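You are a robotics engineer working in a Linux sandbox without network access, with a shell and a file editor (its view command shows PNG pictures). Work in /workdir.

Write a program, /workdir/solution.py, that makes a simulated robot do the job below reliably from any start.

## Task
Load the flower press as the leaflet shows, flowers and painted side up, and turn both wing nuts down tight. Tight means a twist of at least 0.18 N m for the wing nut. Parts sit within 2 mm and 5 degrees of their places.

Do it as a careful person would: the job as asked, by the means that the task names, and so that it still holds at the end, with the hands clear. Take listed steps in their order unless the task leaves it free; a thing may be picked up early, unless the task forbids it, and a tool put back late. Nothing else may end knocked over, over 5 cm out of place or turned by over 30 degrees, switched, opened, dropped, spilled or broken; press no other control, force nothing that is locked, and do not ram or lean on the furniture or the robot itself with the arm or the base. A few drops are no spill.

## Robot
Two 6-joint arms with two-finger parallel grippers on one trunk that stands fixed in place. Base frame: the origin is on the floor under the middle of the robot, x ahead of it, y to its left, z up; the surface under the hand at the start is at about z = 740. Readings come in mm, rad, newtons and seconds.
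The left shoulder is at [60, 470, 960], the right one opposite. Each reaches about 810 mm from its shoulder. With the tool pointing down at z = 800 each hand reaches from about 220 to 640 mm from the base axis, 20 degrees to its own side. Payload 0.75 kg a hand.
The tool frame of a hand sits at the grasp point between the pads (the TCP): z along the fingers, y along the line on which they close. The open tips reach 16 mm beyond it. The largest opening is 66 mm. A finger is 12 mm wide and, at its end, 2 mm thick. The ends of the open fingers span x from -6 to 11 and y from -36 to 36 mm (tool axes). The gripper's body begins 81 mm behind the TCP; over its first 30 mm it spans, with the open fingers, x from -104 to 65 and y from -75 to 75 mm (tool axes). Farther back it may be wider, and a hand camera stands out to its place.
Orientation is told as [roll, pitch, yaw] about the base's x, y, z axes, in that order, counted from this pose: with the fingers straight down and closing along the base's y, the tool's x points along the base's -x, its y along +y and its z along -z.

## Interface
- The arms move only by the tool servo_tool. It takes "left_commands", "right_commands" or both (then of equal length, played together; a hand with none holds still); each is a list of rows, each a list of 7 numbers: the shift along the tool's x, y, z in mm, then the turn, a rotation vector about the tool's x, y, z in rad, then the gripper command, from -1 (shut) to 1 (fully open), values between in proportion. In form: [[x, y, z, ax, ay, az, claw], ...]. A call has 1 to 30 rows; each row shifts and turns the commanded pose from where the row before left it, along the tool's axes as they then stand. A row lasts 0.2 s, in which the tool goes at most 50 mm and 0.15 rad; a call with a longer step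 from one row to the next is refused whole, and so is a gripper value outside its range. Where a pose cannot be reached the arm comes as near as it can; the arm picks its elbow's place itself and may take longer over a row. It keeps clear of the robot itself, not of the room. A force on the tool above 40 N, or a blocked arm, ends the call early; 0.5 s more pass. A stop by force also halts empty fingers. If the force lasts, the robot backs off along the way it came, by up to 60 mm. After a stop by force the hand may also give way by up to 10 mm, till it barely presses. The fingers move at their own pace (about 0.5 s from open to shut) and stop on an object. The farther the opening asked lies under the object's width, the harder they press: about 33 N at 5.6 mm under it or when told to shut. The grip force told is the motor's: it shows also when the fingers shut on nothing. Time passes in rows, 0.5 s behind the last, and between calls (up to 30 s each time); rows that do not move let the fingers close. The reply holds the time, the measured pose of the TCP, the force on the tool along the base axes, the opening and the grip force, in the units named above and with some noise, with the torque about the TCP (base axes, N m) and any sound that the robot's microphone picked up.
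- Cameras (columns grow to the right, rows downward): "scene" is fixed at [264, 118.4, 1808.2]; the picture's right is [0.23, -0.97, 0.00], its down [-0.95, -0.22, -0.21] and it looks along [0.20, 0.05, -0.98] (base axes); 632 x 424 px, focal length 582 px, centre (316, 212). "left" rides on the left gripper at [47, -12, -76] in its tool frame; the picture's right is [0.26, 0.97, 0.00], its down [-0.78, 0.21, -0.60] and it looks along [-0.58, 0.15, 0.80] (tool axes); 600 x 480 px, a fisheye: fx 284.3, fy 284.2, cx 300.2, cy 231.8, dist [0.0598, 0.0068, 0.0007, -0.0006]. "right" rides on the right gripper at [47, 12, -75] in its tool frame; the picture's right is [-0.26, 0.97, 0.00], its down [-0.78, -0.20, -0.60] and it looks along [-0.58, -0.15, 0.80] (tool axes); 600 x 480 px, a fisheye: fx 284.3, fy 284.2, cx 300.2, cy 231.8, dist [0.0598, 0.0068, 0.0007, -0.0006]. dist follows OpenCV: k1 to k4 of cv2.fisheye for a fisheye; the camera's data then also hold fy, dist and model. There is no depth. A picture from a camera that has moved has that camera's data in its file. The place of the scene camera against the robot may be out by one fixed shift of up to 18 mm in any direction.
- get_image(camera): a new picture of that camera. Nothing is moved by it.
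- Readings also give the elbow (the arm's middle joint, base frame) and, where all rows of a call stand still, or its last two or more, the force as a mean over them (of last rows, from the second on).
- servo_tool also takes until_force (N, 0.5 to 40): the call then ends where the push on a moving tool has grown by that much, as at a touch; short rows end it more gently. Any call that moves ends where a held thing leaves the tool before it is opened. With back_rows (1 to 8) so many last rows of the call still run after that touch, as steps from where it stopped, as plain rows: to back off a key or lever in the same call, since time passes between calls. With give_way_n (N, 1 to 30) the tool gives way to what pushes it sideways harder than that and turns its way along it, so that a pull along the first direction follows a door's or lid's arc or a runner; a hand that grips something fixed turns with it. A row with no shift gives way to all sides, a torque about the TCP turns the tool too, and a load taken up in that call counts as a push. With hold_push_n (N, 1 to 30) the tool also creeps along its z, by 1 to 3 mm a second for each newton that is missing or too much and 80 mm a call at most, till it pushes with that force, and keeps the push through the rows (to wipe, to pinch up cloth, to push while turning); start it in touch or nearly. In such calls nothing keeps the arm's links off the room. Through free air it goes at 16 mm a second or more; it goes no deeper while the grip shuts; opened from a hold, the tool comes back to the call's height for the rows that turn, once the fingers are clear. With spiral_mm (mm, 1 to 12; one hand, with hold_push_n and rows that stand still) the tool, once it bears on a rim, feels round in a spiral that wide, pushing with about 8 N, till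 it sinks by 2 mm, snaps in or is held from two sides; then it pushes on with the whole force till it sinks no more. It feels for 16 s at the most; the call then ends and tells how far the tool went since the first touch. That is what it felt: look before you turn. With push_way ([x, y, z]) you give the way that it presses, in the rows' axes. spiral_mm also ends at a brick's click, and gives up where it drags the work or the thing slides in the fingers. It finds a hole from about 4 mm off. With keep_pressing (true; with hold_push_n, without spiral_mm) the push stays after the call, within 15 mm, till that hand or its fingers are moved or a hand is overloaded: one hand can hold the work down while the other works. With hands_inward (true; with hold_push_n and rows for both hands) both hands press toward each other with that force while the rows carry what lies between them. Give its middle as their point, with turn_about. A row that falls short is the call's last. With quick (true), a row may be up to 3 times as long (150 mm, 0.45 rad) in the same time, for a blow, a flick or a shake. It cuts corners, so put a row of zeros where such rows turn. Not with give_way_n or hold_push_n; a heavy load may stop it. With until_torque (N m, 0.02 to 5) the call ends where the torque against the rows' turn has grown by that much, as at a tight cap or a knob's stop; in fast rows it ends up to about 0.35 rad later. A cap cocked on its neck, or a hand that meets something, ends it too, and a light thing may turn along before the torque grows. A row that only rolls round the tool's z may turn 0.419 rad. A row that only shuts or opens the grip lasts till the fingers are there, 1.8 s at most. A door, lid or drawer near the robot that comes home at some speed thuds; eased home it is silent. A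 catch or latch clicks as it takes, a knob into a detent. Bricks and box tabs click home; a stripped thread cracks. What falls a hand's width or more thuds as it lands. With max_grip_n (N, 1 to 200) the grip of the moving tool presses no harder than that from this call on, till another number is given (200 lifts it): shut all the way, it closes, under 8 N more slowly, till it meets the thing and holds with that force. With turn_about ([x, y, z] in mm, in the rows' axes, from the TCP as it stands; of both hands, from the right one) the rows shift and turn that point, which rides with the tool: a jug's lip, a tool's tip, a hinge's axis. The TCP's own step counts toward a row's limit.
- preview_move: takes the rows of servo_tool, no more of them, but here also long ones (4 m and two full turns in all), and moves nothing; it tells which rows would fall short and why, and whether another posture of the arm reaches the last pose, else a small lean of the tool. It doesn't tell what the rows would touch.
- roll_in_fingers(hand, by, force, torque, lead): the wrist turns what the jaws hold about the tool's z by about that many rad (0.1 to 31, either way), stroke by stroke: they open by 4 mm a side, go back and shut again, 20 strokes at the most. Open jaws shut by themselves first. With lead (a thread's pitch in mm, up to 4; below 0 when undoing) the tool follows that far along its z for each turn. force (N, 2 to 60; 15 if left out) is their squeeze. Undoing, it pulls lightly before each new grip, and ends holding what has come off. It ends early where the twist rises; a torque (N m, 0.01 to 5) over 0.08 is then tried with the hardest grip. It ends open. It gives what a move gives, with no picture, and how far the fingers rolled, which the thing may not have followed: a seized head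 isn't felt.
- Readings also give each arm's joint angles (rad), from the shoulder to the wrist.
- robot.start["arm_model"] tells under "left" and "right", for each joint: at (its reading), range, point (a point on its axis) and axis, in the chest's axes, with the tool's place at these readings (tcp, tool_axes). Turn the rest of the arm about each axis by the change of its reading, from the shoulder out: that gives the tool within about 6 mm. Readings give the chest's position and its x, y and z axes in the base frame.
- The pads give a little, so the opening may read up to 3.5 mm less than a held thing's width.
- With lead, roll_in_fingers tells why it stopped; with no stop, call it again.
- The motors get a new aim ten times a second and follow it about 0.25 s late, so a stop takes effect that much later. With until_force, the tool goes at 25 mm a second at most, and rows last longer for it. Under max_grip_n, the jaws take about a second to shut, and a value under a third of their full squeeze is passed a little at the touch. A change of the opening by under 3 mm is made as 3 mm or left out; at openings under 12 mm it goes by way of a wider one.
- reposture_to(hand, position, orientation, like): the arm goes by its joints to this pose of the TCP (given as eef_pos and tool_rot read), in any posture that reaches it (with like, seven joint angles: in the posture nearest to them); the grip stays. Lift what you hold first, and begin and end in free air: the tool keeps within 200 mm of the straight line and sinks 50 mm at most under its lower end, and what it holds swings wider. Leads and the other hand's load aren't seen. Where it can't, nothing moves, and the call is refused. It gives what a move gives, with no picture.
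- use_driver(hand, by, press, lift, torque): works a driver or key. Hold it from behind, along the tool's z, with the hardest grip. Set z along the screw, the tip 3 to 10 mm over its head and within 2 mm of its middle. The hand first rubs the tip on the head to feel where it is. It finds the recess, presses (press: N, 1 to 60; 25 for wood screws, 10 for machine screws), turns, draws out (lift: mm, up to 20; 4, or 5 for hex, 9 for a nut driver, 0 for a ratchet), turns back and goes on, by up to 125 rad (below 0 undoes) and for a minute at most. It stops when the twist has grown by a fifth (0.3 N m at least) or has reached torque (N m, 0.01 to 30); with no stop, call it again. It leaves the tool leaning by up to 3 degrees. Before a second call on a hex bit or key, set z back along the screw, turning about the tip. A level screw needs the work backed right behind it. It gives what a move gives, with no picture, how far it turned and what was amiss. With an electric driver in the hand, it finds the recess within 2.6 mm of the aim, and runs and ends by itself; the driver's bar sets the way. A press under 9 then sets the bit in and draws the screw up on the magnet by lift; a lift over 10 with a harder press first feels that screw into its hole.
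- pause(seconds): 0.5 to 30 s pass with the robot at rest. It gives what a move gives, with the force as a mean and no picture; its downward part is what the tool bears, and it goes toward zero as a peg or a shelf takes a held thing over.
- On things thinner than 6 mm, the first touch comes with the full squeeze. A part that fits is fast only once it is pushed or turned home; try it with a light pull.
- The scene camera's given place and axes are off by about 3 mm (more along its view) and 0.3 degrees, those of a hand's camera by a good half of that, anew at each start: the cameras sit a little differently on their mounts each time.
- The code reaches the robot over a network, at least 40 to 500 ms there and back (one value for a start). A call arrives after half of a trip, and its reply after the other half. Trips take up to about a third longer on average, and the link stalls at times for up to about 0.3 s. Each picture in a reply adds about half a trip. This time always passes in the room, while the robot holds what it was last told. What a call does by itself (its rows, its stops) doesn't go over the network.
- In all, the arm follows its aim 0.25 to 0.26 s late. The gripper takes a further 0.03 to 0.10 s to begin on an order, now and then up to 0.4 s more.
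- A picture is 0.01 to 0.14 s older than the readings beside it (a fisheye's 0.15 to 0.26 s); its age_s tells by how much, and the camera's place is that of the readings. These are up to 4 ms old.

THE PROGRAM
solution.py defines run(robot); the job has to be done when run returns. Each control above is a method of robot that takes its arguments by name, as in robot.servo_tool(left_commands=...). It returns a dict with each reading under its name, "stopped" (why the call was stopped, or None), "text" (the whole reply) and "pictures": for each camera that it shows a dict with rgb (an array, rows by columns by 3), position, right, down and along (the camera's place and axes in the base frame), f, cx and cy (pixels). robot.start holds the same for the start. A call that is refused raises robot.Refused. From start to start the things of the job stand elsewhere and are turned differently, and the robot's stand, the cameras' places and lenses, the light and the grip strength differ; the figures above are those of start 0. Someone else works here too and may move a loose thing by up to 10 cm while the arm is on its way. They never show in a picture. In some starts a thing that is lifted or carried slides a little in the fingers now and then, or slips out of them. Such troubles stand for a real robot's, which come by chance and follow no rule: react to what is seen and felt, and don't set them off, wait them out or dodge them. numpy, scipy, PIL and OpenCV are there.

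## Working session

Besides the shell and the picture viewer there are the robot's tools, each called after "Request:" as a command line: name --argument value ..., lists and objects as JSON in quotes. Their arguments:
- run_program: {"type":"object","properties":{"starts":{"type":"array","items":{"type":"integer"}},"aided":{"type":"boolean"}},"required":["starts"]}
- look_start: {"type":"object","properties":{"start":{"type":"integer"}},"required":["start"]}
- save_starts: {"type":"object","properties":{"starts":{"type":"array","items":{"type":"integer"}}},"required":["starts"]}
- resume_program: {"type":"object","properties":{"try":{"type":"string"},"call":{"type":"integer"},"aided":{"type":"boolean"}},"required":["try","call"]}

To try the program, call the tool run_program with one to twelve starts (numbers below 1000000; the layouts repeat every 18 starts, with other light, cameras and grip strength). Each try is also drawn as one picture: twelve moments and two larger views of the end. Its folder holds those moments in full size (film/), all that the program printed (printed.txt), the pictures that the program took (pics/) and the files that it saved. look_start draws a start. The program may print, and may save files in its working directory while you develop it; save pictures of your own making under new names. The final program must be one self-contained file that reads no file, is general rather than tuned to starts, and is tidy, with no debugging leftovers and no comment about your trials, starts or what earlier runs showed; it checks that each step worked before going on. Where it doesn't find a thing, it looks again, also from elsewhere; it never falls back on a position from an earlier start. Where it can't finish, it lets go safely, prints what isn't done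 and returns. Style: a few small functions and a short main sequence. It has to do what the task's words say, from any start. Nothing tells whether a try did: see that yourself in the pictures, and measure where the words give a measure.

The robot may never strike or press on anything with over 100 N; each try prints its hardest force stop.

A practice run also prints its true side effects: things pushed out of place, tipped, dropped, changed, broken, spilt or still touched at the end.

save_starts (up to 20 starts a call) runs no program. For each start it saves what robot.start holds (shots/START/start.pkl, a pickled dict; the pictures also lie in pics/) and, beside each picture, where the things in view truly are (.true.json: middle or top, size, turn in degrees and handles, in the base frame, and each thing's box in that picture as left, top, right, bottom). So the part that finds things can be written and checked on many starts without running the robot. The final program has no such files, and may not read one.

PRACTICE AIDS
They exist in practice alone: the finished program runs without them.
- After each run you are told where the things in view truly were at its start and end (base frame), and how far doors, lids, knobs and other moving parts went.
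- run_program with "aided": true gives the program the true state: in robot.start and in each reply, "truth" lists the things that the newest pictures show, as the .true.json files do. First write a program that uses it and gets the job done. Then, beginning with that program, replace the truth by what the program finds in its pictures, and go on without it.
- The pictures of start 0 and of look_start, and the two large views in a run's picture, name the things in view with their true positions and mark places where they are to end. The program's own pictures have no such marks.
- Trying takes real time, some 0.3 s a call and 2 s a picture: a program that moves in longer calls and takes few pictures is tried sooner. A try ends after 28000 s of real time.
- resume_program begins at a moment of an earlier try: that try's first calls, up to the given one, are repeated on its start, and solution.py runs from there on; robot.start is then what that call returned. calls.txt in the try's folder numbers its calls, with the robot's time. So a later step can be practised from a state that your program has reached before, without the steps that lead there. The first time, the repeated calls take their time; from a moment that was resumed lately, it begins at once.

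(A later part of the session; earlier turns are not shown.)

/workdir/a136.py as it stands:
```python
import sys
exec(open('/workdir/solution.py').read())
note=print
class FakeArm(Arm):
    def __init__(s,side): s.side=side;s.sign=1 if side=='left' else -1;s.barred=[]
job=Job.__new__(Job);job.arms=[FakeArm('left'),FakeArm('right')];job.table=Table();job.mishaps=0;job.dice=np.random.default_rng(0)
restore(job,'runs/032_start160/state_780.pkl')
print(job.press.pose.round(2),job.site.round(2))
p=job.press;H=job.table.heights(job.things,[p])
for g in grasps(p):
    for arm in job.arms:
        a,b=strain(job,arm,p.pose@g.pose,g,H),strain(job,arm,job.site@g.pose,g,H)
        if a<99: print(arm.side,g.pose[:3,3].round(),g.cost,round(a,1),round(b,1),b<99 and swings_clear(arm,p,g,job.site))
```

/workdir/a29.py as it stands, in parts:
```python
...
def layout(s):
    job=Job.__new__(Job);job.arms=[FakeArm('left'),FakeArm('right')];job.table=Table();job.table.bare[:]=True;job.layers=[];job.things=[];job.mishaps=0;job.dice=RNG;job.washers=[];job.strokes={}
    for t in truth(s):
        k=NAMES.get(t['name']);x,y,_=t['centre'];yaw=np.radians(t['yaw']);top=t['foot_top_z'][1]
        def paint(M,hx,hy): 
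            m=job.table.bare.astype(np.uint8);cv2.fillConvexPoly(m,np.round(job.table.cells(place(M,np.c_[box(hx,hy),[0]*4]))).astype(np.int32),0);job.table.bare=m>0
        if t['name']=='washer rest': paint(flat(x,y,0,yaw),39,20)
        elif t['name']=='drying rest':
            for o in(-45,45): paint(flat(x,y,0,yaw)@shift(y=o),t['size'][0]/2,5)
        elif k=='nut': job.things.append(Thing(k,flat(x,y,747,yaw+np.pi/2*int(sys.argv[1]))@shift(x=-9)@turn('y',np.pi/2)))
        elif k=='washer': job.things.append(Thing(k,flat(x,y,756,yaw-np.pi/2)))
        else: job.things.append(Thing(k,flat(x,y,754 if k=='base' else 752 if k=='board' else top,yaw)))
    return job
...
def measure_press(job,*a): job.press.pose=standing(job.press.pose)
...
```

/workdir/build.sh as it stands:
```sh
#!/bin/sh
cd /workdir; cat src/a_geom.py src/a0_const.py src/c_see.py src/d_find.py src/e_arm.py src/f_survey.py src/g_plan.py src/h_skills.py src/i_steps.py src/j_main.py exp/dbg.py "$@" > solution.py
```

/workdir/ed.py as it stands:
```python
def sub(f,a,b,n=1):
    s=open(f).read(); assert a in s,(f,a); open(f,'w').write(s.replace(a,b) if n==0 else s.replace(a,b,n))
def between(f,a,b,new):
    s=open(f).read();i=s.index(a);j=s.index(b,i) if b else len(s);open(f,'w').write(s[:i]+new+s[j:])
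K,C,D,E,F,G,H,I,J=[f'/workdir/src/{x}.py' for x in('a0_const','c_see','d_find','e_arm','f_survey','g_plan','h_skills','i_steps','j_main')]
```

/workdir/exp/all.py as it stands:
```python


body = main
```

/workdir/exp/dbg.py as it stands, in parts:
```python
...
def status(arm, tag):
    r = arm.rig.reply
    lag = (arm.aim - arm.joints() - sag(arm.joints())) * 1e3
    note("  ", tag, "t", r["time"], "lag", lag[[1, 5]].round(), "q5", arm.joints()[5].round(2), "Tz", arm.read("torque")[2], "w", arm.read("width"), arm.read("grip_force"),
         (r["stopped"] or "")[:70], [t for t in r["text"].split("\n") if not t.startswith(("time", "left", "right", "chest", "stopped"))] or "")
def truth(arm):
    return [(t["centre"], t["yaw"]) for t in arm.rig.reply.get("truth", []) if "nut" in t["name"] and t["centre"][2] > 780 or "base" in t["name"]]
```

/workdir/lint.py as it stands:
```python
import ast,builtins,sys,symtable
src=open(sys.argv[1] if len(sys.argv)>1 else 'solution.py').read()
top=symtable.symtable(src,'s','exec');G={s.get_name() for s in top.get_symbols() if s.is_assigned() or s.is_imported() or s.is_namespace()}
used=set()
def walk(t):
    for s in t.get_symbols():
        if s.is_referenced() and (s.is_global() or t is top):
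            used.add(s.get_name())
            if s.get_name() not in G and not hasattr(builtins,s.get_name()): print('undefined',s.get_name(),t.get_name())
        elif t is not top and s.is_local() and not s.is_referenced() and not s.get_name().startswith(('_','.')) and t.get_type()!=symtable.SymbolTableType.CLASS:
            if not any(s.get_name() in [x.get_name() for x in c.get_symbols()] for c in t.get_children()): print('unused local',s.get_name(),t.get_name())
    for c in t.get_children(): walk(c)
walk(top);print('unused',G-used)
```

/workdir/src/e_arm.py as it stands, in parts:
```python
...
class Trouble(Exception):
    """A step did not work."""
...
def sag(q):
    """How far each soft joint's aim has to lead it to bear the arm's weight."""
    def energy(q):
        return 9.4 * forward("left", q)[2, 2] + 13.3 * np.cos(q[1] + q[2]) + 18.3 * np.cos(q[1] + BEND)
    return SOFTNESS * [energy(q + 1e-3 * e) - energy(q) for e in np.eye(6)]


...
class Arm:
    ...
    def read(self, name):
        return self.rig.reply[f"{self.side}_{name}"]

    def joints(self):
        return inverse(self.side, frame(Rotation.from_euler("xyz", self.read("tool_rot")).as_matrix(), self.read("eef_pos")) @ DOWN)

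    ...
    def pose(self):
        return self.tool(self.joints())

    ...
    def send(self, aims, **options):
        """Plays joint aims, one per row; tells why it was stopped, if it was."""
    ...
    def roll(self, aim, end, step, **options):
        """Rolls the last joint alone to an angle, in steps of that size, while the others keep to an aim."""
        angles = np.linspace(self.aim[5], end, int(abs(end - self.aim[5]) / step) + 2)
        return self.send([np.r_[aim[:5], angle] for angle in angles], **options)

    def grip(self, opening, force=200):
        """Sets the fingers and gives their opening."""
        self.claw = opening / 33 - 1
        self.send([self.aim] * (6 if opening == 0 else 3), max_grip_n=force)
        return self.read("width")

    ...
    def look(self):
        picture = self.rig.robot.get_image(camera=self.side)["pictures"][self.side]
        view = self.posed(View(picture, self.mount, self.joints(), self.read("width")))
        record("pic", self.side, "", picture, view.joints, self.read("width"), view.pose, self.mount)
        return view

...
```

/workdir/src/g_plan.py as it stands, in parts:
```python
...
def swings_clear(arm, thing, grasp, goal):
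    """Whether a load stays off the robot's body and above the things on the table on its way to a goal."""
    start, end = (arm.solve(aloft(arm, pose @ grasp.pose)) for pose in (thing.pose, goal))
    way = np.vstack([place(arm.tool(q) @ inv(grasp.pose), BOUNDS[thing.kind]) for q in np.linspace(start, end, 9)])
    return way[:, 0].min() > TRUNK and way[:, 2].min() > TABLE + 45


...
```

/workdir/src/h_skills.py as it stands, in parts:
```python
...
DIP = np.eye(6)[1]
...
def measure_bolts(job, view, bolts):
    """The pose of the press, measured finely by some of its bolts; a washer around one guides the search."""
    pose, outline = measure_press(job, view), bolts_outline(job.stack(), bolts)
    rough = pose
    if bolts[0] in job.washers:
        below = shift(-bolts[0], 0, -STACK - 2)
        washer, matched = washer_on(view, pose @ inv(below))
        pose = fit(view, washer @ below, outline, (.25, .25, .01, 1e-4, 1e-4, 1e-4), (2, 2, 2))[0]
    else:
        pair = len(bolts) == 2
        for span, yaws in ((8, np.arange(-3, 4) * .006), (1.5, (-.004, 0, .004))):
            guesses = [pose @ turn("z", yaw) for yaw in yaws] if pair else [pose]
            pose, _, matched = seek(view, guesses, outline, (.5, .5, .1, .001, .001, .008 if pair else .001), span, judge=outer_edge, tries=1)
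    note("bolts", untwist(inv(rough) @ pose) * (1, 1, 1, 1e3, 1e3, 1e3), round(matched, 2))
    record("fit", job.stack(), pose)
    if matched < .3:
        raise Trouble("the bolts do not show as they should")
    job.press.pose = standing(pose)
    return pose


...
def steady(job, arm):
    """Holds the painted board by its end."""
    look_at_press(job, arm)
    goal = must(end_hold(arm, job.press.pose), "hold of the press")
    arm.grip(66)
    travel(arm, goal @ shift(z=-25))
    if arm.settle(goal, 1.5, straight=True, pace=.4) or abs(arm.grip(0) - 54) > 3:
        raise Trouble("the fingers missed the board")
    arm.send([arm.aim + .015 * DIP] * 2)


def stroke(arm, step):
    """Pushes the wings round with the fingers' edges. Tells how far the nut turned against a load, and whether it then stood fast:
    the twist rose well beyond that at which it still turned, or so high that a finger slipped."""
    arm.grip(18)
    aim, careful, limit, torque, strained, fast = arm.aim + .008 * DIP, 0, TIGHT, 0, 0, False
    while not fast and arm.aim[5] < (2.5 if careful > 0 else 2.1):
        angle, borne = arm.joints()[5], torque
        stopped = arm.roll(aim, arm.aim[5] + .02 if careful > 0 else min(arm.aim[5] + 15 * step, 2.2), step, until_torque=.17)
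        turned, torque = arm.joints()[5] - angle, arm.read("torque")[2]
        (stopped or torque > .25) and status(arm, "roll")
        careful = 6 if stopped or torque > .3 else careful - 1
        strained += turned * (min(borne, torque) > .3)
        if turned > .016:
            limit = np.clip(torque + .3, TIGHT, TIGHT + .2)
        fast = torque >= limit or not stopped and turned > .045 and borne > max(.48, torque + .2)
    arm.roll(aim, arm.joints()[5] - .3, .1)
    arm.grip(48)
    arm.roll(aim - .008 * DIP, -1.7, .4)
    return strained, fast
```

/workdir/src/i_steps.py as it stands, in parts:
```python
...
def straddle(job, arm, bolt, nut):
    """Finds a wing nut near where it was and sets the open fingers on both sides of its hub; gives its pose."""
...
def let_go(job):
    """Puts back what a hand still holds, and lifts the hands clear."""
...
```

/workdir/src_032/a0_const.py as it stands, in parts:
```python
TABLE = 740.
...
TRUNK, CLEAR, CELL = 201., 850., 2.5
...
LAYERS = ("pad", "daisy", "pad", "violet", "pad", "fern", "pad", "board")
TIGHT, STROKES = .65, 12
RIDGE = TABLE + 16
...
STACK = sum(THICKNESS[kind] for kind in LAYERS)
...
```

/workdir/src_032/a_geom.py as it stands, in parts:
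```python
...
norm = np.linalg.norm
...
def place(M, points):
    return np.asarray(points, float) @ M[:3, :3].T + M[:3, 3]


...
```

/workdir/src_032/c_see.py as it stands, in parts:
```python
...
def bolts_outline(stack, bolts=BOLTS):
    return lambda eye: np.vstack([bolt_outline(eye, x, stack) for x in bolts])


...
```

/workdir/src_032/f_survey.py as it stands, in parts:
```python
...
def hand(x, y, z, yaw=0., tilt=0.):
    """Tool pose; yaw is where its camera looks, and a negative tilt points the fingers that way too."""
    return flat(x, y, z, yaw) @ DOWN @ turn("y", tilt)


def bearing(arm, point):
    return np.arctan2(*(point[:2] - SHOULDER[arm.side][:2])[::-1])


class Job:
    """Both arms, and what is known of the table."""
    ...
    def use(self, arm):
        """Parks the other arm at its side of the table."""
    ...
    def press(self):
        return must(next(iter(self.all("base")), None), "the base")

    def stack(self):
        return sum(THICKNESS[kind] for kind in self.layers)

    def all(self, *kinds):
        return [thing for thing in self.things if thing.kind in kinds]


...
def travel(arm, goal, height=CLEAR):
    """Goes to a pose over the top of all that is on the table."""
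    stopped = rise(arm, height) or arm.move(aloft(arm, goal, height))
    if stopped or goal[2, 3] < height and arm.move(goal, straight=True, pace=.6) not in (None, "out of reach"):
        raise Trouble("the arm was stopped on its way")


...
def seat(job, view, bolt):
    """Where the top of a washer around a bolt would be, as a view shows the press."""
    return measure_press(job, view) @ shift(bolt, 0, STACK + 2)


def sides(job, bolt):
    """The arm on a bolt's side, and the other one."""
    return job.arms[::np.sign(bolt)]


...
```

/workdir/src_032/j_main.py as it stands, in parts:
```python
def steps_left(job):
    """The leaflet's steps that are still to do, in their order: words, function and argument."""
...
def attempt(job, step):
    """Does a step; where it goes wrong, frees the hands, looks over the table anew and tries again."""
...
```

```bash
cd /workdir && cat > e4.py <<'EOF'
from ed import *
sub(G,"""    return way[:, 0].min() > TRUNK and way[:, 2].min() > TABLE + 45""",
"""    return way[:, 0].min() > min(TRUNK, way[:8, 0].min() - 5) and way[:, 2].min() > TABLE + 45""")
sub(H,"    if matched < .3:\n        raise Trouble(\"the bolts do not show","    if matched < .3 + norm((pose - rough)[:2, 3]) / 30:\n        raise Trouble(\"the bolts do not show")
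sub(H,"""    pose, outline = measure_press(job, view), bolts_outline(job.stack(), bolts)
    rough = pose
""","""    pose = rough = measure_press(job, view)
    outline = bolts_outline(job.stack(), bolts)
""")
sub(H,"arm.send([arm.aim + .015 * DIP] * 2)","arm.send([arm.aim + HOLD * DIP] * 2)")
sub(H,"limit = np.clip(torque + .3, TIGHT, TIGHT + .2)","limit = np.clip(torque + .3, TIGHT, TIGHT + .4)")
sub(K,"TIGHT, STROKES = .65, 12","TIGHT, STROKES, HOLD = .65, 12, .025")
EOF
python e4.py
cat > exp/lead.py <<'EOF'


_steady, _stroke, _straddle = steady, stroke, straddle
STATE = {}

def holder_note(tag):
    arm = STATE["holder"]
    note("HOLDER", tag, round(STATE["lead"], 3), "force", arm.read("contact_force"), "torque", arm.read("torque"), "lag", ((arm.aim - arm.joints() - sag(arm.joints())) * 1e3).round(), "z", arm.pose()[2, 3].round(2), "w", arm.read("width"))

def steady(job, arm):
    global HOLD
    HOLD = STATE["lead"] = float(STATE["dice"].choice([.022, .03, .04]))
    STATE["holder"] = arm
    _steady(job, arm)
    holder_note("set")

def stroke(arm, step):
    holder_note("stroke")
    turned, fast = _stroke(arm, step)
    if turned > .3 and STATE["lead"] < .05:
        STATE["lead"] += .015
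        STATE["holder"].send([STATE["holder"].aim + .015 * DIP] * 2)
    return turned, fast

def undo(job):
    bolt = -70
    arm, other = sides(job, bolt)
    steady(job, other)
    job.busy = [arm, other]
    over = place(job.press.pose, (bolt, 0, STACK + 52))
    arm.grip(48)
    travel(arm, hand(*over, bearing(arm, over) + 1.7))
    nut = straddle(job, arm, bolt, seat(job, arm.look(), bolt))
    if arm.joints()[5] < -.6:
        arm.roll(arm.aim, arm.aim[5] + np.pi, .4)
    start = arm.joints()[5]
    arm.grip(18)
    aim = arm.aim + .008 * DIP
    arm.roll(aim, start - .7, .14)
    for _ in range(32):
        arm.roll(aim, arm.aim[5] - (.025 if arm.read("torque")[2] < -.15 else .04), .04)
        status(arm, "undo")
        if arm.read("torque")[2] < -.95: break
    arm.roll(aim, arm.joints()[5] + .3, .1)
    arm.grip(48)
    arm.look(); note("truth", truth(arm))
    let_go(job)

def body(robot):
    STATE["dice"] = np.random.default_rng(int(abs(robot.start["left_eef_pos"][0] * 10 + robot.start["right_eef_pos"][1] * 1000)))
    job = Job(robot)
    if all(attempt(job, step) for step in (survey, clear_site, bring_base)):
        for _ in range(24):
            if not steps_left(job) or not attempt(job, next_step):
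                break
    left = [words for words, _, _ in steps_left(job)]
    note("END", job.rig.reply["time"], left)
    if not left and job.rig.calls < 1050 and STATE["dice"].random() < .6:
        note("STEP undo")
        undo(job)
    job.use(None)
    print("Not done: " + "; ".join(left) + "." if left else "The press is loaded and both wing nuts are tight.")
EOF
./build.sh exp/all.py && python lint.py | grep -v "unused local"; python a136.py | grep -c True
sed -i 's/def __init__(s,side): s.side=side;/def __init__(s,side): s.barred=[];s.side=side;/; s/job.washers=\[\];job.strokes={}/job.washers=set();job.nuts=set();job.strokes=Counter()/' a29.py
(timeout 500 python a29.py 0 "range(18)" 0.5 1 > o1.txt 2>&1 &  timeout 500 python a29.py 2 "range(18)" 0.5 2 > o2.txt 2>&1; wait); cut -c1-220 o1.txt o2.txt
```

```text
unused {'restore', 'run', 'plate_outline'}
37
0 nut:l40/39[310 210] nut:l40/39[280 315] base:l15/15[261   0] nut:l0/0 nut:l0/0 drift12 gap30 6s
1 nut:r25/54[280 180] nut:r40/39[ 340 -180] base:r15/15[277   0] nut:r0/0 nut:l0/0 drift24 gap61 7s
2 nut:l50/40[385 240] nut:l5/53[ 385 -135] base:l15/15[277   0] nut:r0/0 nut:l0/0 drift22 gap61 8s
3 nut:l40/39[400 135] nut:l0/0[304 204] nut:l40/50[ 310 -180] base:l15/15[261   0] nut:r0/0 nut:l0/0 drift4 gap15 3s
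4 nut:l25/54[ 400 -135] nut:l25/54[ 295 -180] base:r30/30[277   0] nut:r0/0 nut:r0/0 drift26 gap49 7s
5 nut:l40/50[ 280 -180] nut:r25/25[ 310 -294] nut:r40/50[310 180] base:l0/0[277   0] nut:r0/0 nut:l0/0 drift28 gap44 6s
6 nut:l40/50[ 385 -135] nut:l40/50[ 280 -180] base:l30/30[317 -15] base:r0/0[277   0] nut:r0/0 nut:r0/0 drift28 gap131 12s
7 nut:l50/40[280 345] nut:r40/39[ 385 -150] base:l0/0[277   0] nut:r0/0 nut:l0/0 drift26 gap157 12s
8 nut:l40/50[ 325 -180] nut:l40/39[295 180] base:r15/15[273   0] nut:r0/0 nut:l0/0 drift20 gap45 6s
9 nut:l25/54[400 180] base:l0/0[273 -60] nut:r40/40[ 424 -180] nut:r40/39[ 415 -180] nut:r0/0 nut:l0/0 drift16 gap30 4s
10 nut:l40/50[ 280 -180] nut:l0/0[271 315] nut:l25/54[ 385 -120] base:l0/0[277   0] nut:r0/0 nut:r0/0 drift24 gap72 10s
11 nut:r15/52[ 355 -165] nut:l35/44[385 -75] base:l0/0[277   0] nut:r0/0 nut:r0/0 drift30 gap91 9s
12 nut:r40/50[295 180] nut:l40/50[ 400 -135] base:l30/30[281   0] nut:r0/0 nut:l0/0 drift18 gap54 8s
13 nut:l40/50[ 385 -135] nut:l40/50[ 280 -180] base:l30/30[277   0] nut:r0/0 nut:r0/0 drift28 gap70 9s
14 nut:l30/37[355 270] base:l0/0[277   0] nut:l40/40[301 186] nut:l25/54[295 180] nut:l0/0 nut:l0/0 drift28 gap116 9s
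15 nut:l40/50[325 345] nut:l15/43[430 180] base:l0/0[257  30] nut:l0/0 nut:l0/0 drift4 gap39 2s
16 nut:r40/39[ 310 -180] nut:l40/39[280 225] base:r15/15[277   0] nut:r0/0 nut:l0/0 drift24 gap36 7s
17 nut:r40/39[ 280 -345] base:l0/0[273  45] nut:l30/30[451 225] nut:l25/54[445 225] nut:l0/0 nut:r10/33[340 165] nut:l0/0 drift18 gap45 7s
0 nut:l15/52[ 370 -105] nut:r25/42[ 280 -315] base:l15/15[261   0] nut:r0/0 nut:r0/0 drift10 gap30 5s
1 nut:l20/38[280 180] nut:l30/49[ 340 -180] base:r15/15[277   0] nut:r0/0 nut:l0/0 drift24 gap61 7s
2 nut:l25/25[376 240] nut:l25/54[ 385 -135] nut:l25/54[ 280 -180] base:l15/15[277   0] nut:r0/0 nut:r0/0 drift28 gap61 8s
3 nut:l25/54[ 325 -165] nut:l40/39[385 120] base:l15/15[257  15] nut:r0/0 nut:l0/0 drift8 gap19 2s
4 nut:l5/53[ 400 -135] nut:l25/54[ 295 -180] base:r30/30[277   0] nut:r0/0 nut:r0/0 drift24 gap49 7s
5 nut:l25/42[310 270] nut:r40/39[ 310 -180] base:l0/0[277   0] nut:r0/0 nut:l0/0 drift26 gap44 6s
6 nut:r40/50[370 165] nut:r15/52[ 385 -135] base:l30/30[301   0] base:r0/0[277   0] nut:r0/0 nut:l0/0 drift28 gap131 11s
7 nut:l45/45[ 379 -144] nut:r40/39[ 385 -150] nut:l15/52[ 280 -195] base:l0/0[277   0] nut:r0/0 nut:r0/0 drift20 gap157 12s
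8 nut:l25/54[ 325 -180] nut:l50/40[295 180] base:r15/15[273   0] nut:r0/0 nut:l0/0 drift28 gap45 6s
9 nut:l40/39[400 180] base:l0/0[277 -75] nut:r40/40[ 421 -255] nut:r40/39[ 415 -180] nut:r0/0 nut:l0/0 drift16 gap33 4s
10 nut:r0/0[ 286 -186] nut:r25/42[ 280 -180] nut:l40/50[ 385 -120] base:l0/0[277   0] nut:r0/0 nut:r0/0 drift22 gap72 10s
11 nut:r40/39[ 355 -165] nut:l40/40[385 -66] nut:r40/39[ 280 -240] base:l0/0[277   0] nut:r0/0 nut:r0/0 drift30 gap91 10s
12 nut:l25/54[ 385 -135] nut:l40/39[445 195] base:l30/30[281   0] nut:r0/0 nut:l0/0 drift16 gap54 8s
13 nut:l40/50[ 385 -135] nut:r40/50[310 180] base:l30/30[277   0] nut:r0/0 nut:l0/0 drift20 gap70 9s
14 nut:l30/30[331 195] nut:l25/54[ 295 -180] base:l0/0[277   0] nut:l50/40[355 210] nut:r0/0 nut:l0/0 drift28 gap116 9s
15 nut:l50/40[325 345] nut:l20/38[430 180] base:l0/0[257  30] nut:l0/0 nut:l0/0 drift10 gap39 2s
16 nut:r40/39[ 310 -180] nut:r25/42[ 280 -285] base:r15/15[277   0] nut:r0/0 nut:r0/0 drift30 gap36 7s
17 nut:l25/42[325 210] base:l0/0[273  30] nut:l30/30[469 225] nut:l35/44[460 225] nut:l0/0 nut:l0/0 drift16 gap31 5s
```

```bash
cd /workdir && ls && cat build.sh && cat exp/lead.py && wc -l src/*.py
```

```text
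a1.py
a10.py
a100.py
a101.py
a102.py
a103.py
a104.py
a105.py
a106.py
a107.py
a108.py
a109.py
a11.py
a110.py
a111.py
a112.py
a113.py
a114.py
a115.py
a116.py
a117.py
a118.py
a119.py
a12.py
a120.py
a121.py
a122.py
a123.py
a124.py
a125.py
a126.py
a127.py
a13.py
a130.py
a131.py
a132.py
a133.py
a134.py
a135.py
a136.py
a14.py
a15.py
a16.py
a17.py
a18.py
a19.py
a2.py
a20.py
a21.py
a22.py
a23.py
a24.py
a25.py
a26.py
a27.py
a28.py
a29.py
a3.py
a30.py
a31.py
a32.py
a33.py
a4.py
a40.py
a41.py
a42.py
a43.py
a44.py
a45.py
a46.py
a47.py
a48.py
a49.py
a5.py
a50.py
a51.py
a52.py
a53.py
a54.py
a6.py
a60.py
a61.py
a62.py
a63.py
a64.py
a65.py
a66.py
a67.py
a68.py
a69.py
a7.py
a70.py
a71.py
a72.py
a73.py
a74.py
a75.py
a76.py
a77.py
a78.py
a79.py
a8.py
a80.py
a81.py
a82.py
a83.py
a84.py
a85.py
a86.py
a87.py
a88.py
a89.py
a9.py
a90.py
a91.py
a92.py
a93.py
a94.py
a95.py
a96.py
a97.py
a98.py
a99.py
bolts_add_washer.pkl
bolts_start_nut.pkl
build.sh
cal.pkl
cal2.pkl
dev.py
dev2.py
e1.py
e2.py
e3.py
e4.py
ed.py
exp
lint.py
mont.py
nuts1.pkl
o1
o1.txt
o2
o2.txt
o_surv1.pkl.txt
o_surv2.pkl.txt
onbolt.pkl
out.png
p1.py
p2.py
p3.py
p4.py
p5.py
p6.py
p7.py
p8.py
pairs.pkl
pairs_res0.pkl
pairs_res1.pkl
pics
press30.pkl
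r0.pkl
r1.pkl
refits.pkl
reh.pkl
runs
shots
show.py
sight.pkl
sight_015_1.pkl
sight_015_13.pkl
solution.py
src
src_027
src_030
src_032
src_v1
start0
surv1.pkl
surv2.pkl
sweeps.pkl
tab.py
vis0.py
z0.npy
z1.npy
#!/bin/sh
cd /workdir; cat src/a_geom.py src/a0_const.py src/c_see.py src/d_find.py src/e_arm.py src/f_survey.py src/g_plan.py src/h_skills.py src/i_steps.py src/j_main.py exp/dbg.py "$@" > solution.py


_steady, _stroke, _straddle = steady, stroke, straddle
STATE = {}

def holder_note(tag):
    arm = STATE["holder"]
    note("HOLDER", tag, round(STATE["lead"], 3), "force", arm.read("contact_force"), "torque", arm.read("torque"), "lag", ((arm.aim - arm.joints() - sag(arm.joints())) * 1e3).round(), "z", arm.pose()[2, 3].round(2), "w", arm.read("width"))

def steady(job, arm):
    global HOLD
    HOLD = STATE["lead"] = float(STATE["dice"].choice([.022, .03, .04]))
    STATE["holder"] = arm
    _steady(job, arm)
    holder_note("set")

def stroke(arm, step):
    holder_note("stroke")
    turned, fast = _stroke(arm, step)
    if turned > .3 and STATE["lead"] < .05:
        STATE["lead"] += .015
        STATE["holder"].send([STATE["holder"].aim + .015 * DIP] * 2)
    return turned, fast

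def undo(job):
    bolt = -70
    arm, other = sides(job, bolt)
    steady(job, other)
    job.busy = [arm, other]
    over = place(job.press.pose, (bolt, 0, STACK + 52))
    arm.grip(48)
    travel(arm, hand(*over, bearing(arm, over) + 1.7))
    nut = straddle(job, arm, bolt, seat(job, arm.look(), bolt))
    if arm.joints()[5] < -.6:
        arm.roll(arm.aim, arm.aim[5] + np.pi, .4)
    start = arm.joints()[5]
    arm.grip(18)
    aim = arm.aim + .008 * DIP
    arm.roll(aim, start - .7, .14)
    for _ in range(32):
        arm.roll(aim, arm.aim[5] - (.025 if arm.read("torque")[2] < -.15 else .04), .04)
        status(arm, "undo")
        if arm.read("torque")[2] < -.95: break
    arm.roll(aim, arm.joints()[5] + .3, .1)
    arm.grip(48)
    arm.look(); note("truth", truth(arm))
    let_go(job)

def body(robot):
    STATE["dice"] = np.random.default_rng(int(abs(robot.start["left_eef_pos"][0] * 10 + robot.start["right_eef_pos"][1] * 1000)))
    job = Job(robot)
    if all(attempt(job, step) for step in (survey, clear_site, bring_base)):
        for _ in range(24):
            if not steps_left(job) or not attempt(job, next_step):
                break
    left = [words for words, _, _ in steps_left(job)]
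    note("END", job.rig.reply["time"], left)
    if not left and job.rig.calls < 1050 and STATE["dice"].random() < .6:
        note("STEP undo")
        undo(job)
    job.use(None)
    print("Not done: " + "; ".join(left) + "." if left else "The press is loaded and both wing nuts are tight.")
   28 src/a0_const.py
   73 src/a_geom.py
  206 src/c_see.py
  203 src/d_find.py
  186 src/e_arm.py
  238 src/f_survey.py
  167 src/g_plan.py
  234 src/h_skills.py
  170 src/i_steps.py
   47 src/j_main.py
 1552 total
```

```bash
cd /workdir && cat src/a_geom.py src/a0_const.py src/e_arm.py
```

```text
from collections import Counter
from contextlib import suppress
from itertools import product

import cv2
import numpy as np
from scipy.spatial.transform import Rotation

inv = np.linalg.inv
norm = np.linalg.norm


def frame(R=np.eye(3), p=(0, 0, 0)):
    M = np.eye(4)
    M[:3, :3], M[:3, 3] = R, p
    return M


def shift(x=0, y=0, z=0):
    return frame(p=(x, y, z))


def turn(axis, angle):
    c, s = np.cos(angle), np.sin(angle)
    i, j = {"x": (1, 2), "y": (2, 0), "z": (0, 1)}[axis]
    M = np.eye(4)
    M[i, i], M[i, j], M[j, i], M[j, j] = c, -s, s, c
    return M


def twist(v):
    return frame(cv2.Rodrigues(np.array(v[3:], float))[0], v[:3])


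def untwist(M):
    R = M[:3, :3]
    sine = np.array([R[2, 1] - R[1, 2], R[0, 2] - R[2, 0], R[1, 0] - R[0, 1]]) / 2
    return np.concatenate([M[:3, 3], sine * np.arctan2(norm(sine), (np.trace(R) - 1) / 2) / (norm(sine) + 1e-18)])


def place(M, points):
    return np.asarray(points, float) @ M[:3, :3].T + M[:3, 3]


def flat(x, y, z, yaw):
    return shift(x, y, z) @ turn("z", yaw)


def heading(M):
    return np.arctan2(M[1, 0], M[0, 0])


DOWN = turn("y", np.pi)
SHOULDER = {"left": np.array([60., 470, 960]), "right": np.array([60., -470, 960])}
UPPER, BEND, FORE, HAND = 305.82, 0.19547, 300., 199.75


def forward(side, q):
    """Pose of the TCP for the six joint angles."""
    return (shift(*SHOULDER[side]) @ turn("z", q[0]) @ turn("y", q[1] + BEND) @ shift(z=UPPER)
            @ turn("y", q[2] - BEND) @ shift(z=FORE) @ turn("z", q[3]) @ turn("y", q[4])
            @ turn("z", q[5]) @ shift(z=HAND))


def inverse(side, M):
    """Joint angles for a pose of the TCP; a pose out of reach gives a straight elbow."""
    w = M[:3, 3] - HAND * M[:3, 2] - SHOULDER[side]
    elbow = np.arccos(np.clip((w @ w - UPPER ** 2 - FORE ** 2) / (2 * UPPER * FORE), -1, 1))
    waist = np.arctan2(w[1], w[0])
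    lean = np.arctan2(norm(w[:2]), w[2]) - np.arctan2(FORE * np.sin(elbow), UPPER + FORE * np.cos(elbow))
    W = (turn("z", waist) @ turn("y", lean + elbow)).T @ M
    return np.array([waist, lean - BEND, elbow + BEND, np.arctan2(W[1, 2], W[0, 2]),
                     np.arccos(np.clip(W[2, 2], -1, 1)), np.arctan2(W[2, 1], -W[2, 0])])
TABLE = 740.
BOLTS, BOLT_LENGTH = (-70, 70), 48
LOOSE = (20, 20, 20, .2, .2, .2)
THICKNESS = {"pad": 4, "daisy": 3, "violet": 3, "fern": 3, "board": 12, "base": 14}
MOUNT = {side: frame(Rotation.from_euler("xyz", (-36.65, 0, 90 + 14.83 * s), degrees=True).as_matrix(), (47.1, 12.55 * s, -75.75))
         for side, s in (("left", -1), ("right", 1))}
FINGER = np.array([(7., 0, 16), (-2, 0, 16), (7, 4, 15), (-17, 0, -54), (20, 0, -60), (30, 28, -59), (-36, 41, -81)])
METAL = (.27, .14)
CONTRAST = np.array([(200, -200, 0), (65, 65, -130), (25, 25, 25)], np.float32)
WING = np.array([(5.7, 1.4), (11.3, 3.4), (17, 10.3), (16.3, 17.2), (11.6, 17.8), (8.9, 16.3), (5.3, 8.6)])
RESTING = {"pad": TABLE + 18, "daisy": TABLE + 17, "violet": TABLE + 17, "fern": TABLE + 17, "base": TABLE + 14}
BAND = np.array([3, 18, 6, 3.2, 4.5, 3.9]) * 1e-3
SOFTNESS = np.array([0, 1, .36, 1.12, .49, 1])
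ERRORS = np.array([.02, .015, .015, .04, .03, .05] + [1.5] * 3 + [.004] * 3 + [2.5] * 3 + [.012] * 2)
TRUNK, CLEAR, CELL = 201., 850., 2.5
SHELL = np.array([(x * a, y * b, z) for x, y, z in ((14, 62, -60), (25, 25, -162)) for a in (1, -1) for b in (1, -1)] + [(-94, 0, -149), (56, 0, -80)])
PINCH = np.array([2.5, 0, 11])
LAYERS = ("pad", "daisy", "pad", "violet", "pad", "fern", "pad", "board")
TIGHT, STROKES, HOLD = .65, 12, .025
RIDGE = TABLE + 16
STANCES = {"nut": [shift(z=z) @ turn("y", pitch) @ turn("z", roll) @ shift(z=-9) for z, pitch, roll in
                   ((9, 0, 0), (7, 1.57, 0), (7, 1.57, .34), (7, 1.57, -.34), (5.6, 2.08, 0))],
           "washer": [shift(z=z) @ turn("y", pitch) for z, pitch in ((2, 0), (6, 0), (16, 0), (4, .25), (10, .6), (12, .95))]}
SMALL_SLACK = {"nut": (3, 3, 1, .02, .02, .1), "washer": (3, 3, 1, .05, .05, .01)}
STACK = sum(THICKNESS[kind] for kind in LAYERS)
FORCE = {"pad": 10, "daisy": 8, "violet": 8, "fern": 8, "board": 25, "base": 200, "washer": 200, "nut": 25}
FAIR = {"pad": .6, "daisy": .6, "violet": .6, "fern": .6, "board": .6, "base": .45, "washer": .4, "nut": .4}
SHOWN = .45


# ---------------------------------------------------------------- the arms

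class Trouble(Exception):
    """A step did not work."""


def must(chosen, what):
    if chosen is None:
        raise Trouble(f"found no way to take {what}")
    return chosen


def sag(q):
    """How far each soft joint's aim has to lead it to bear the arm's weight."""
    def energy(q):
        return 9.4 * forward("left", q)[2, 2] + 13.3 * np.cos(q[1] + q[2]) + 18.3 * np.cos(q[1] + BEND)
    return SOFTNESS * [energy(q + 1e-3 * e) - energy(q) for e in np.eye(6)]


class Rig:
    """The robot and its newest readings."""

    def __init__(self, robot):
        self.robot, self.reply = robot, robot.start

    def call(self, control, **arguments):
        self.reply = getattr(self.robot, control)(**arguments)
        return self.reply["stopped"]


class Arm:
    """One arm, steered by its joints. Poses are true ones: the readings plus the offsets found by calibrate."""

    def __init__(self, rig, side):
        self.rig, self.side, self.sign = rig, side, 1 if side == "left" else -1
        self.sightings, self.barred, self.claw = [], [], 1.
        self.load = self.grasp = self.held = None
        self.band = BAND
        self.adjust(0 * ERRORS)
        self.aim = self.joints() + sag(self.joints())

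    def read(self, name):
        return self.rig.reply[f"{self.side}_{name}"]

    def joints(self):
        return inverse(self.side, frame(Rotation.from_euler("xyz", self.read("tool_rot")).as_matrix(), self.read("eef_pos")) @ DOWN)

    def adjust(self, errors):
        """Sets the errors of the joints' zeros, of the camera's mount and of the arm's own mount."""
        self.errors = errors
        self.offsets, camera, stand = np.split(errors * ERRORS, [6, 12])
        self.mount = MOUNT[self.side] @ twist(camera)
        self.stand = shift(*SHOULDER[self.side]) @ twist([*stand, 0]) @ shift(*-SHOULDER[self.side])

    def tool(self, joints):
        return self.stand @ forward(self.side, joints + self.offsets)

    def solve(self, pose):
        return inverse(self.side, inv(self.stand) @ pose) - self.offsets

    def pose(self):
        return self.tool(self.joints())

    def reaches(self, pose, elbow=.33):
        """Whether a pose lies within the joints' ranges and clear of the robot's body."""
        q = self.solve(pose)
        x, _, z = place(forward(self.side, q), SHELL).T
        return (q[1] < 1.19 and BEND + elbow < q[2] < 2.56 and abs(q[3]) < 2.8 and .2 < q[4] < 2.1 and abs(q[5]) < 2.9
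                and np.min(x + .5 * np.maximum(z - 806, 0)) > TRUNK)

    def send(self, aims, **options):
        """Plays joint aims, one per row; tells why it was stopped, if it was."""
        poses = [forward(self.side, q) for q in [self.aim, *aims]]
        rows = [[*untwist(inv(a) @ b).tolist(), self.claw] for a, b in zip(poses, poses[1:])]
        for first in range(0, len(rows), 30):
            stopped = self.rig.call("servo_tool", **{self.side + "_commands": rows[first:first + 30]}, **options)
            if stopped or "out of reach" in self.rig.reply["text"]:
                note("stopped", self.side, stopped, [t for t in self.rig.reply["text"].split("\n") if "out of reach" in t])
                self.aim = self.joints()
                self.barred += [] if stopped else aims[-1:]
                return stopped or "out of reach"
        self.aim = aims[-1]

    def move(self, goal, straight=False, pace=1., touching=False, **options):
        """Goes to a pose, leading every joint by its friction and its sag."""
        start, end = self.joints(), self.solve(goal)
        here = self.pose()
        spin = untwist(inv(here) @ goal) * (0, 0, 0, 1, 1, 1)

        def between(t):
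            if straight:
                return self.solve(shift(*t * (goal - here)[:3, 3]) @ here @ twist(t * spin))
            return start + t * (end - start)

        poses = [forward(self.side, between(t)) for t in np.linspace(0, 1, 9)]
        steps = np.array([untwist(inv(a) @ b) for a, b in zip(poses, poses[1:])])
        count = int(8 * max(norm(steps[:, :3], axis=1).max() / 32, norm(steps[:, 3:], axis=1).max() / .1) / pace) + 1
        way = [between(t) for t in np.linspace(0, 1, count + 1)]
        senses = np.clip(np.diff(way, axis=0) * count / .003, -1, 1)
        leads = [self.band * sense + sag(q) for sense, q in zip(senses, way[1:])]
        aims = [start + leads[0]] + [q + lead for q, lead in zip(way[1:], leads)]
        first = int(np.abs(aims[0] - self.aim).max() / .045) + 1
        aims = [self.aim + (aims[0] - self.aim) * k / first for k in range(1, first)] + aims
        stopped = self.send(aims + [aims[-1]] * 2 + [end + sag(end)], **options)
        if not stopped and not touching:
            error = np.clip(self.joints() - end, -.03, .03)
            self.aim = self.aim + .3 * error
            self.band = np.clip(self.band - .25 * error * np.trunc(senses[-1]), .5 * BAND, 2 * BAND)
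        record("move", self.side, start, end, self.joints(), self.band, touching, self.read("contact_force"))
        return stopped

    def settle(self, goal, within=1.5, **options):
        """Goes to a pose and corrects until the tool is within so many mm of it."""
        for _ in range(5):
            stopped = self.move(goal, **options)
            if stopped or norm(untwist(inv(goal) @ self.pose()) * (1, 1, 1, 60, 60, 60)) < within:
                return stopped

    def roll(self, aim, end, step, **options):
        """Rolls the last joint alone to an angle, in steps of that size, while the others keep to an aim."""
        angles = np.linspace(self.aim[5], end, int(abs(end - self.aim[5]) / step) + 2)
        return self.send([np.r_[aim[:5], angle] for angle in angles], **options)

    def grip(self, opening, force=200):
        """Sets the fingers and gives their opening."""
        self.claw = opening / 33 - 1
        self.send([self.aim] * (6 if opening == 0 else 3), max_grip_n=force)
        return self.read("width")

    def holds(self):
        return self.load and self.grasp.fits(self.read("width"))

    def look(self):
        picture = self.rig.robot.get_image(camera=self.side)["pictures"][self.side]
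        view = self.posed(View(picture, self.mount, self.joints(), self.read("width")))
        record("pic", self.side, "", picture, view.joints, self.read("width"), view.pose, self.mount)
        return view

    def posed(self, view):
        view.pose = self.tool(view.joints) @ self.mount
        return view

    def remember(self, view, plate):
        """Keeps the sight of a level plate for calibrate."""
        if plate.kind in RESTING:
            sight = inv(view.pose) @ plate.pose
            floor = [.15 + norm(sight[:3, 3]) / 1500] * 3 + [.001] * 3
            spread = inv(plate.information + np.diag(1 / np.square(LOOSE))) + np.diag(np.square(floor))
            self.sightings.append((plate.kind, view.joints, sight, np.linalg.cholesky(inv(spread)).T))


def calibrate(arms):
    """Finds the arms' errors with which all sights of the level plates agree."""
    plates, sights, n = [], [], len(ERRORS)
    for number, arm in enumerate(arms):
        for kind, q, sight, weight in arm.sightings:
            M = arm.tool(q) @ arm.mount @ sight
            same = [i for i, (k, x, y, _) in enumerate(plates) if k == kind and norm(M[:2, 3] - (x, y)) < 40]
            if not same:
                plates.append((kind, *M[:2, 3], heading(M)))
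            owner = same[0] if same else len(plates) - 1
            columns = np.r_[n * number + np.arange(n), n * len(arms) + 3 * owner + np.arange(3)]
            sights.append((columns, (arm, plates[owner], q, sight, weight)))

    def miss(x, arm, plate, q, sight, weight):
        arm.adjust(x[:n])
        seen = arm.tool(q) @ arm.mount @ sight
        px, py, yaw = plate[1:] + x[n:] * (30, 30, .2)
        yaw += np.pi * np.round((heading(seen) - yaw) / np.pi)
        return weight @ untwist(inv(seen) @ flat(px, py, RESTING[plate[0]], yaw))

    x = np.concatenate([arm.errors for arm in arms] + [np.zeros(3 * len(plates))])
    for tolerance in (100, 30, 10, 5, 3, 3, 3):
        normal, pull = np.eye(len(x)), x.copy()
        for columns, sight in sights:
            r = miss(x[columns], *sight)
            slopes = np.stack([miss(x[columns] + 1e-4 * e, *sight) - r for e in np.eye(n + 3)], 1) / 1e-4
            trust = 1 / (1 + r @ r / tolerance ** 2)
            normal[np.ix_(columns, columns)] += trust * slopes.T @ slopes
            pull[columns] += trust * slopes.T @ r
        x -= np.linalg.solve(normal, pull)
    note("calibrated", len(sights), len(plates), x[:n * len(arms)].round(1), np.percentile([norm(miss(x[c], *s)) for c, s in sights], [50, 80, 100]))
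    for number, arm in enumerate(arms):
        arm.adjust(x[n * number:n * number + n])
```

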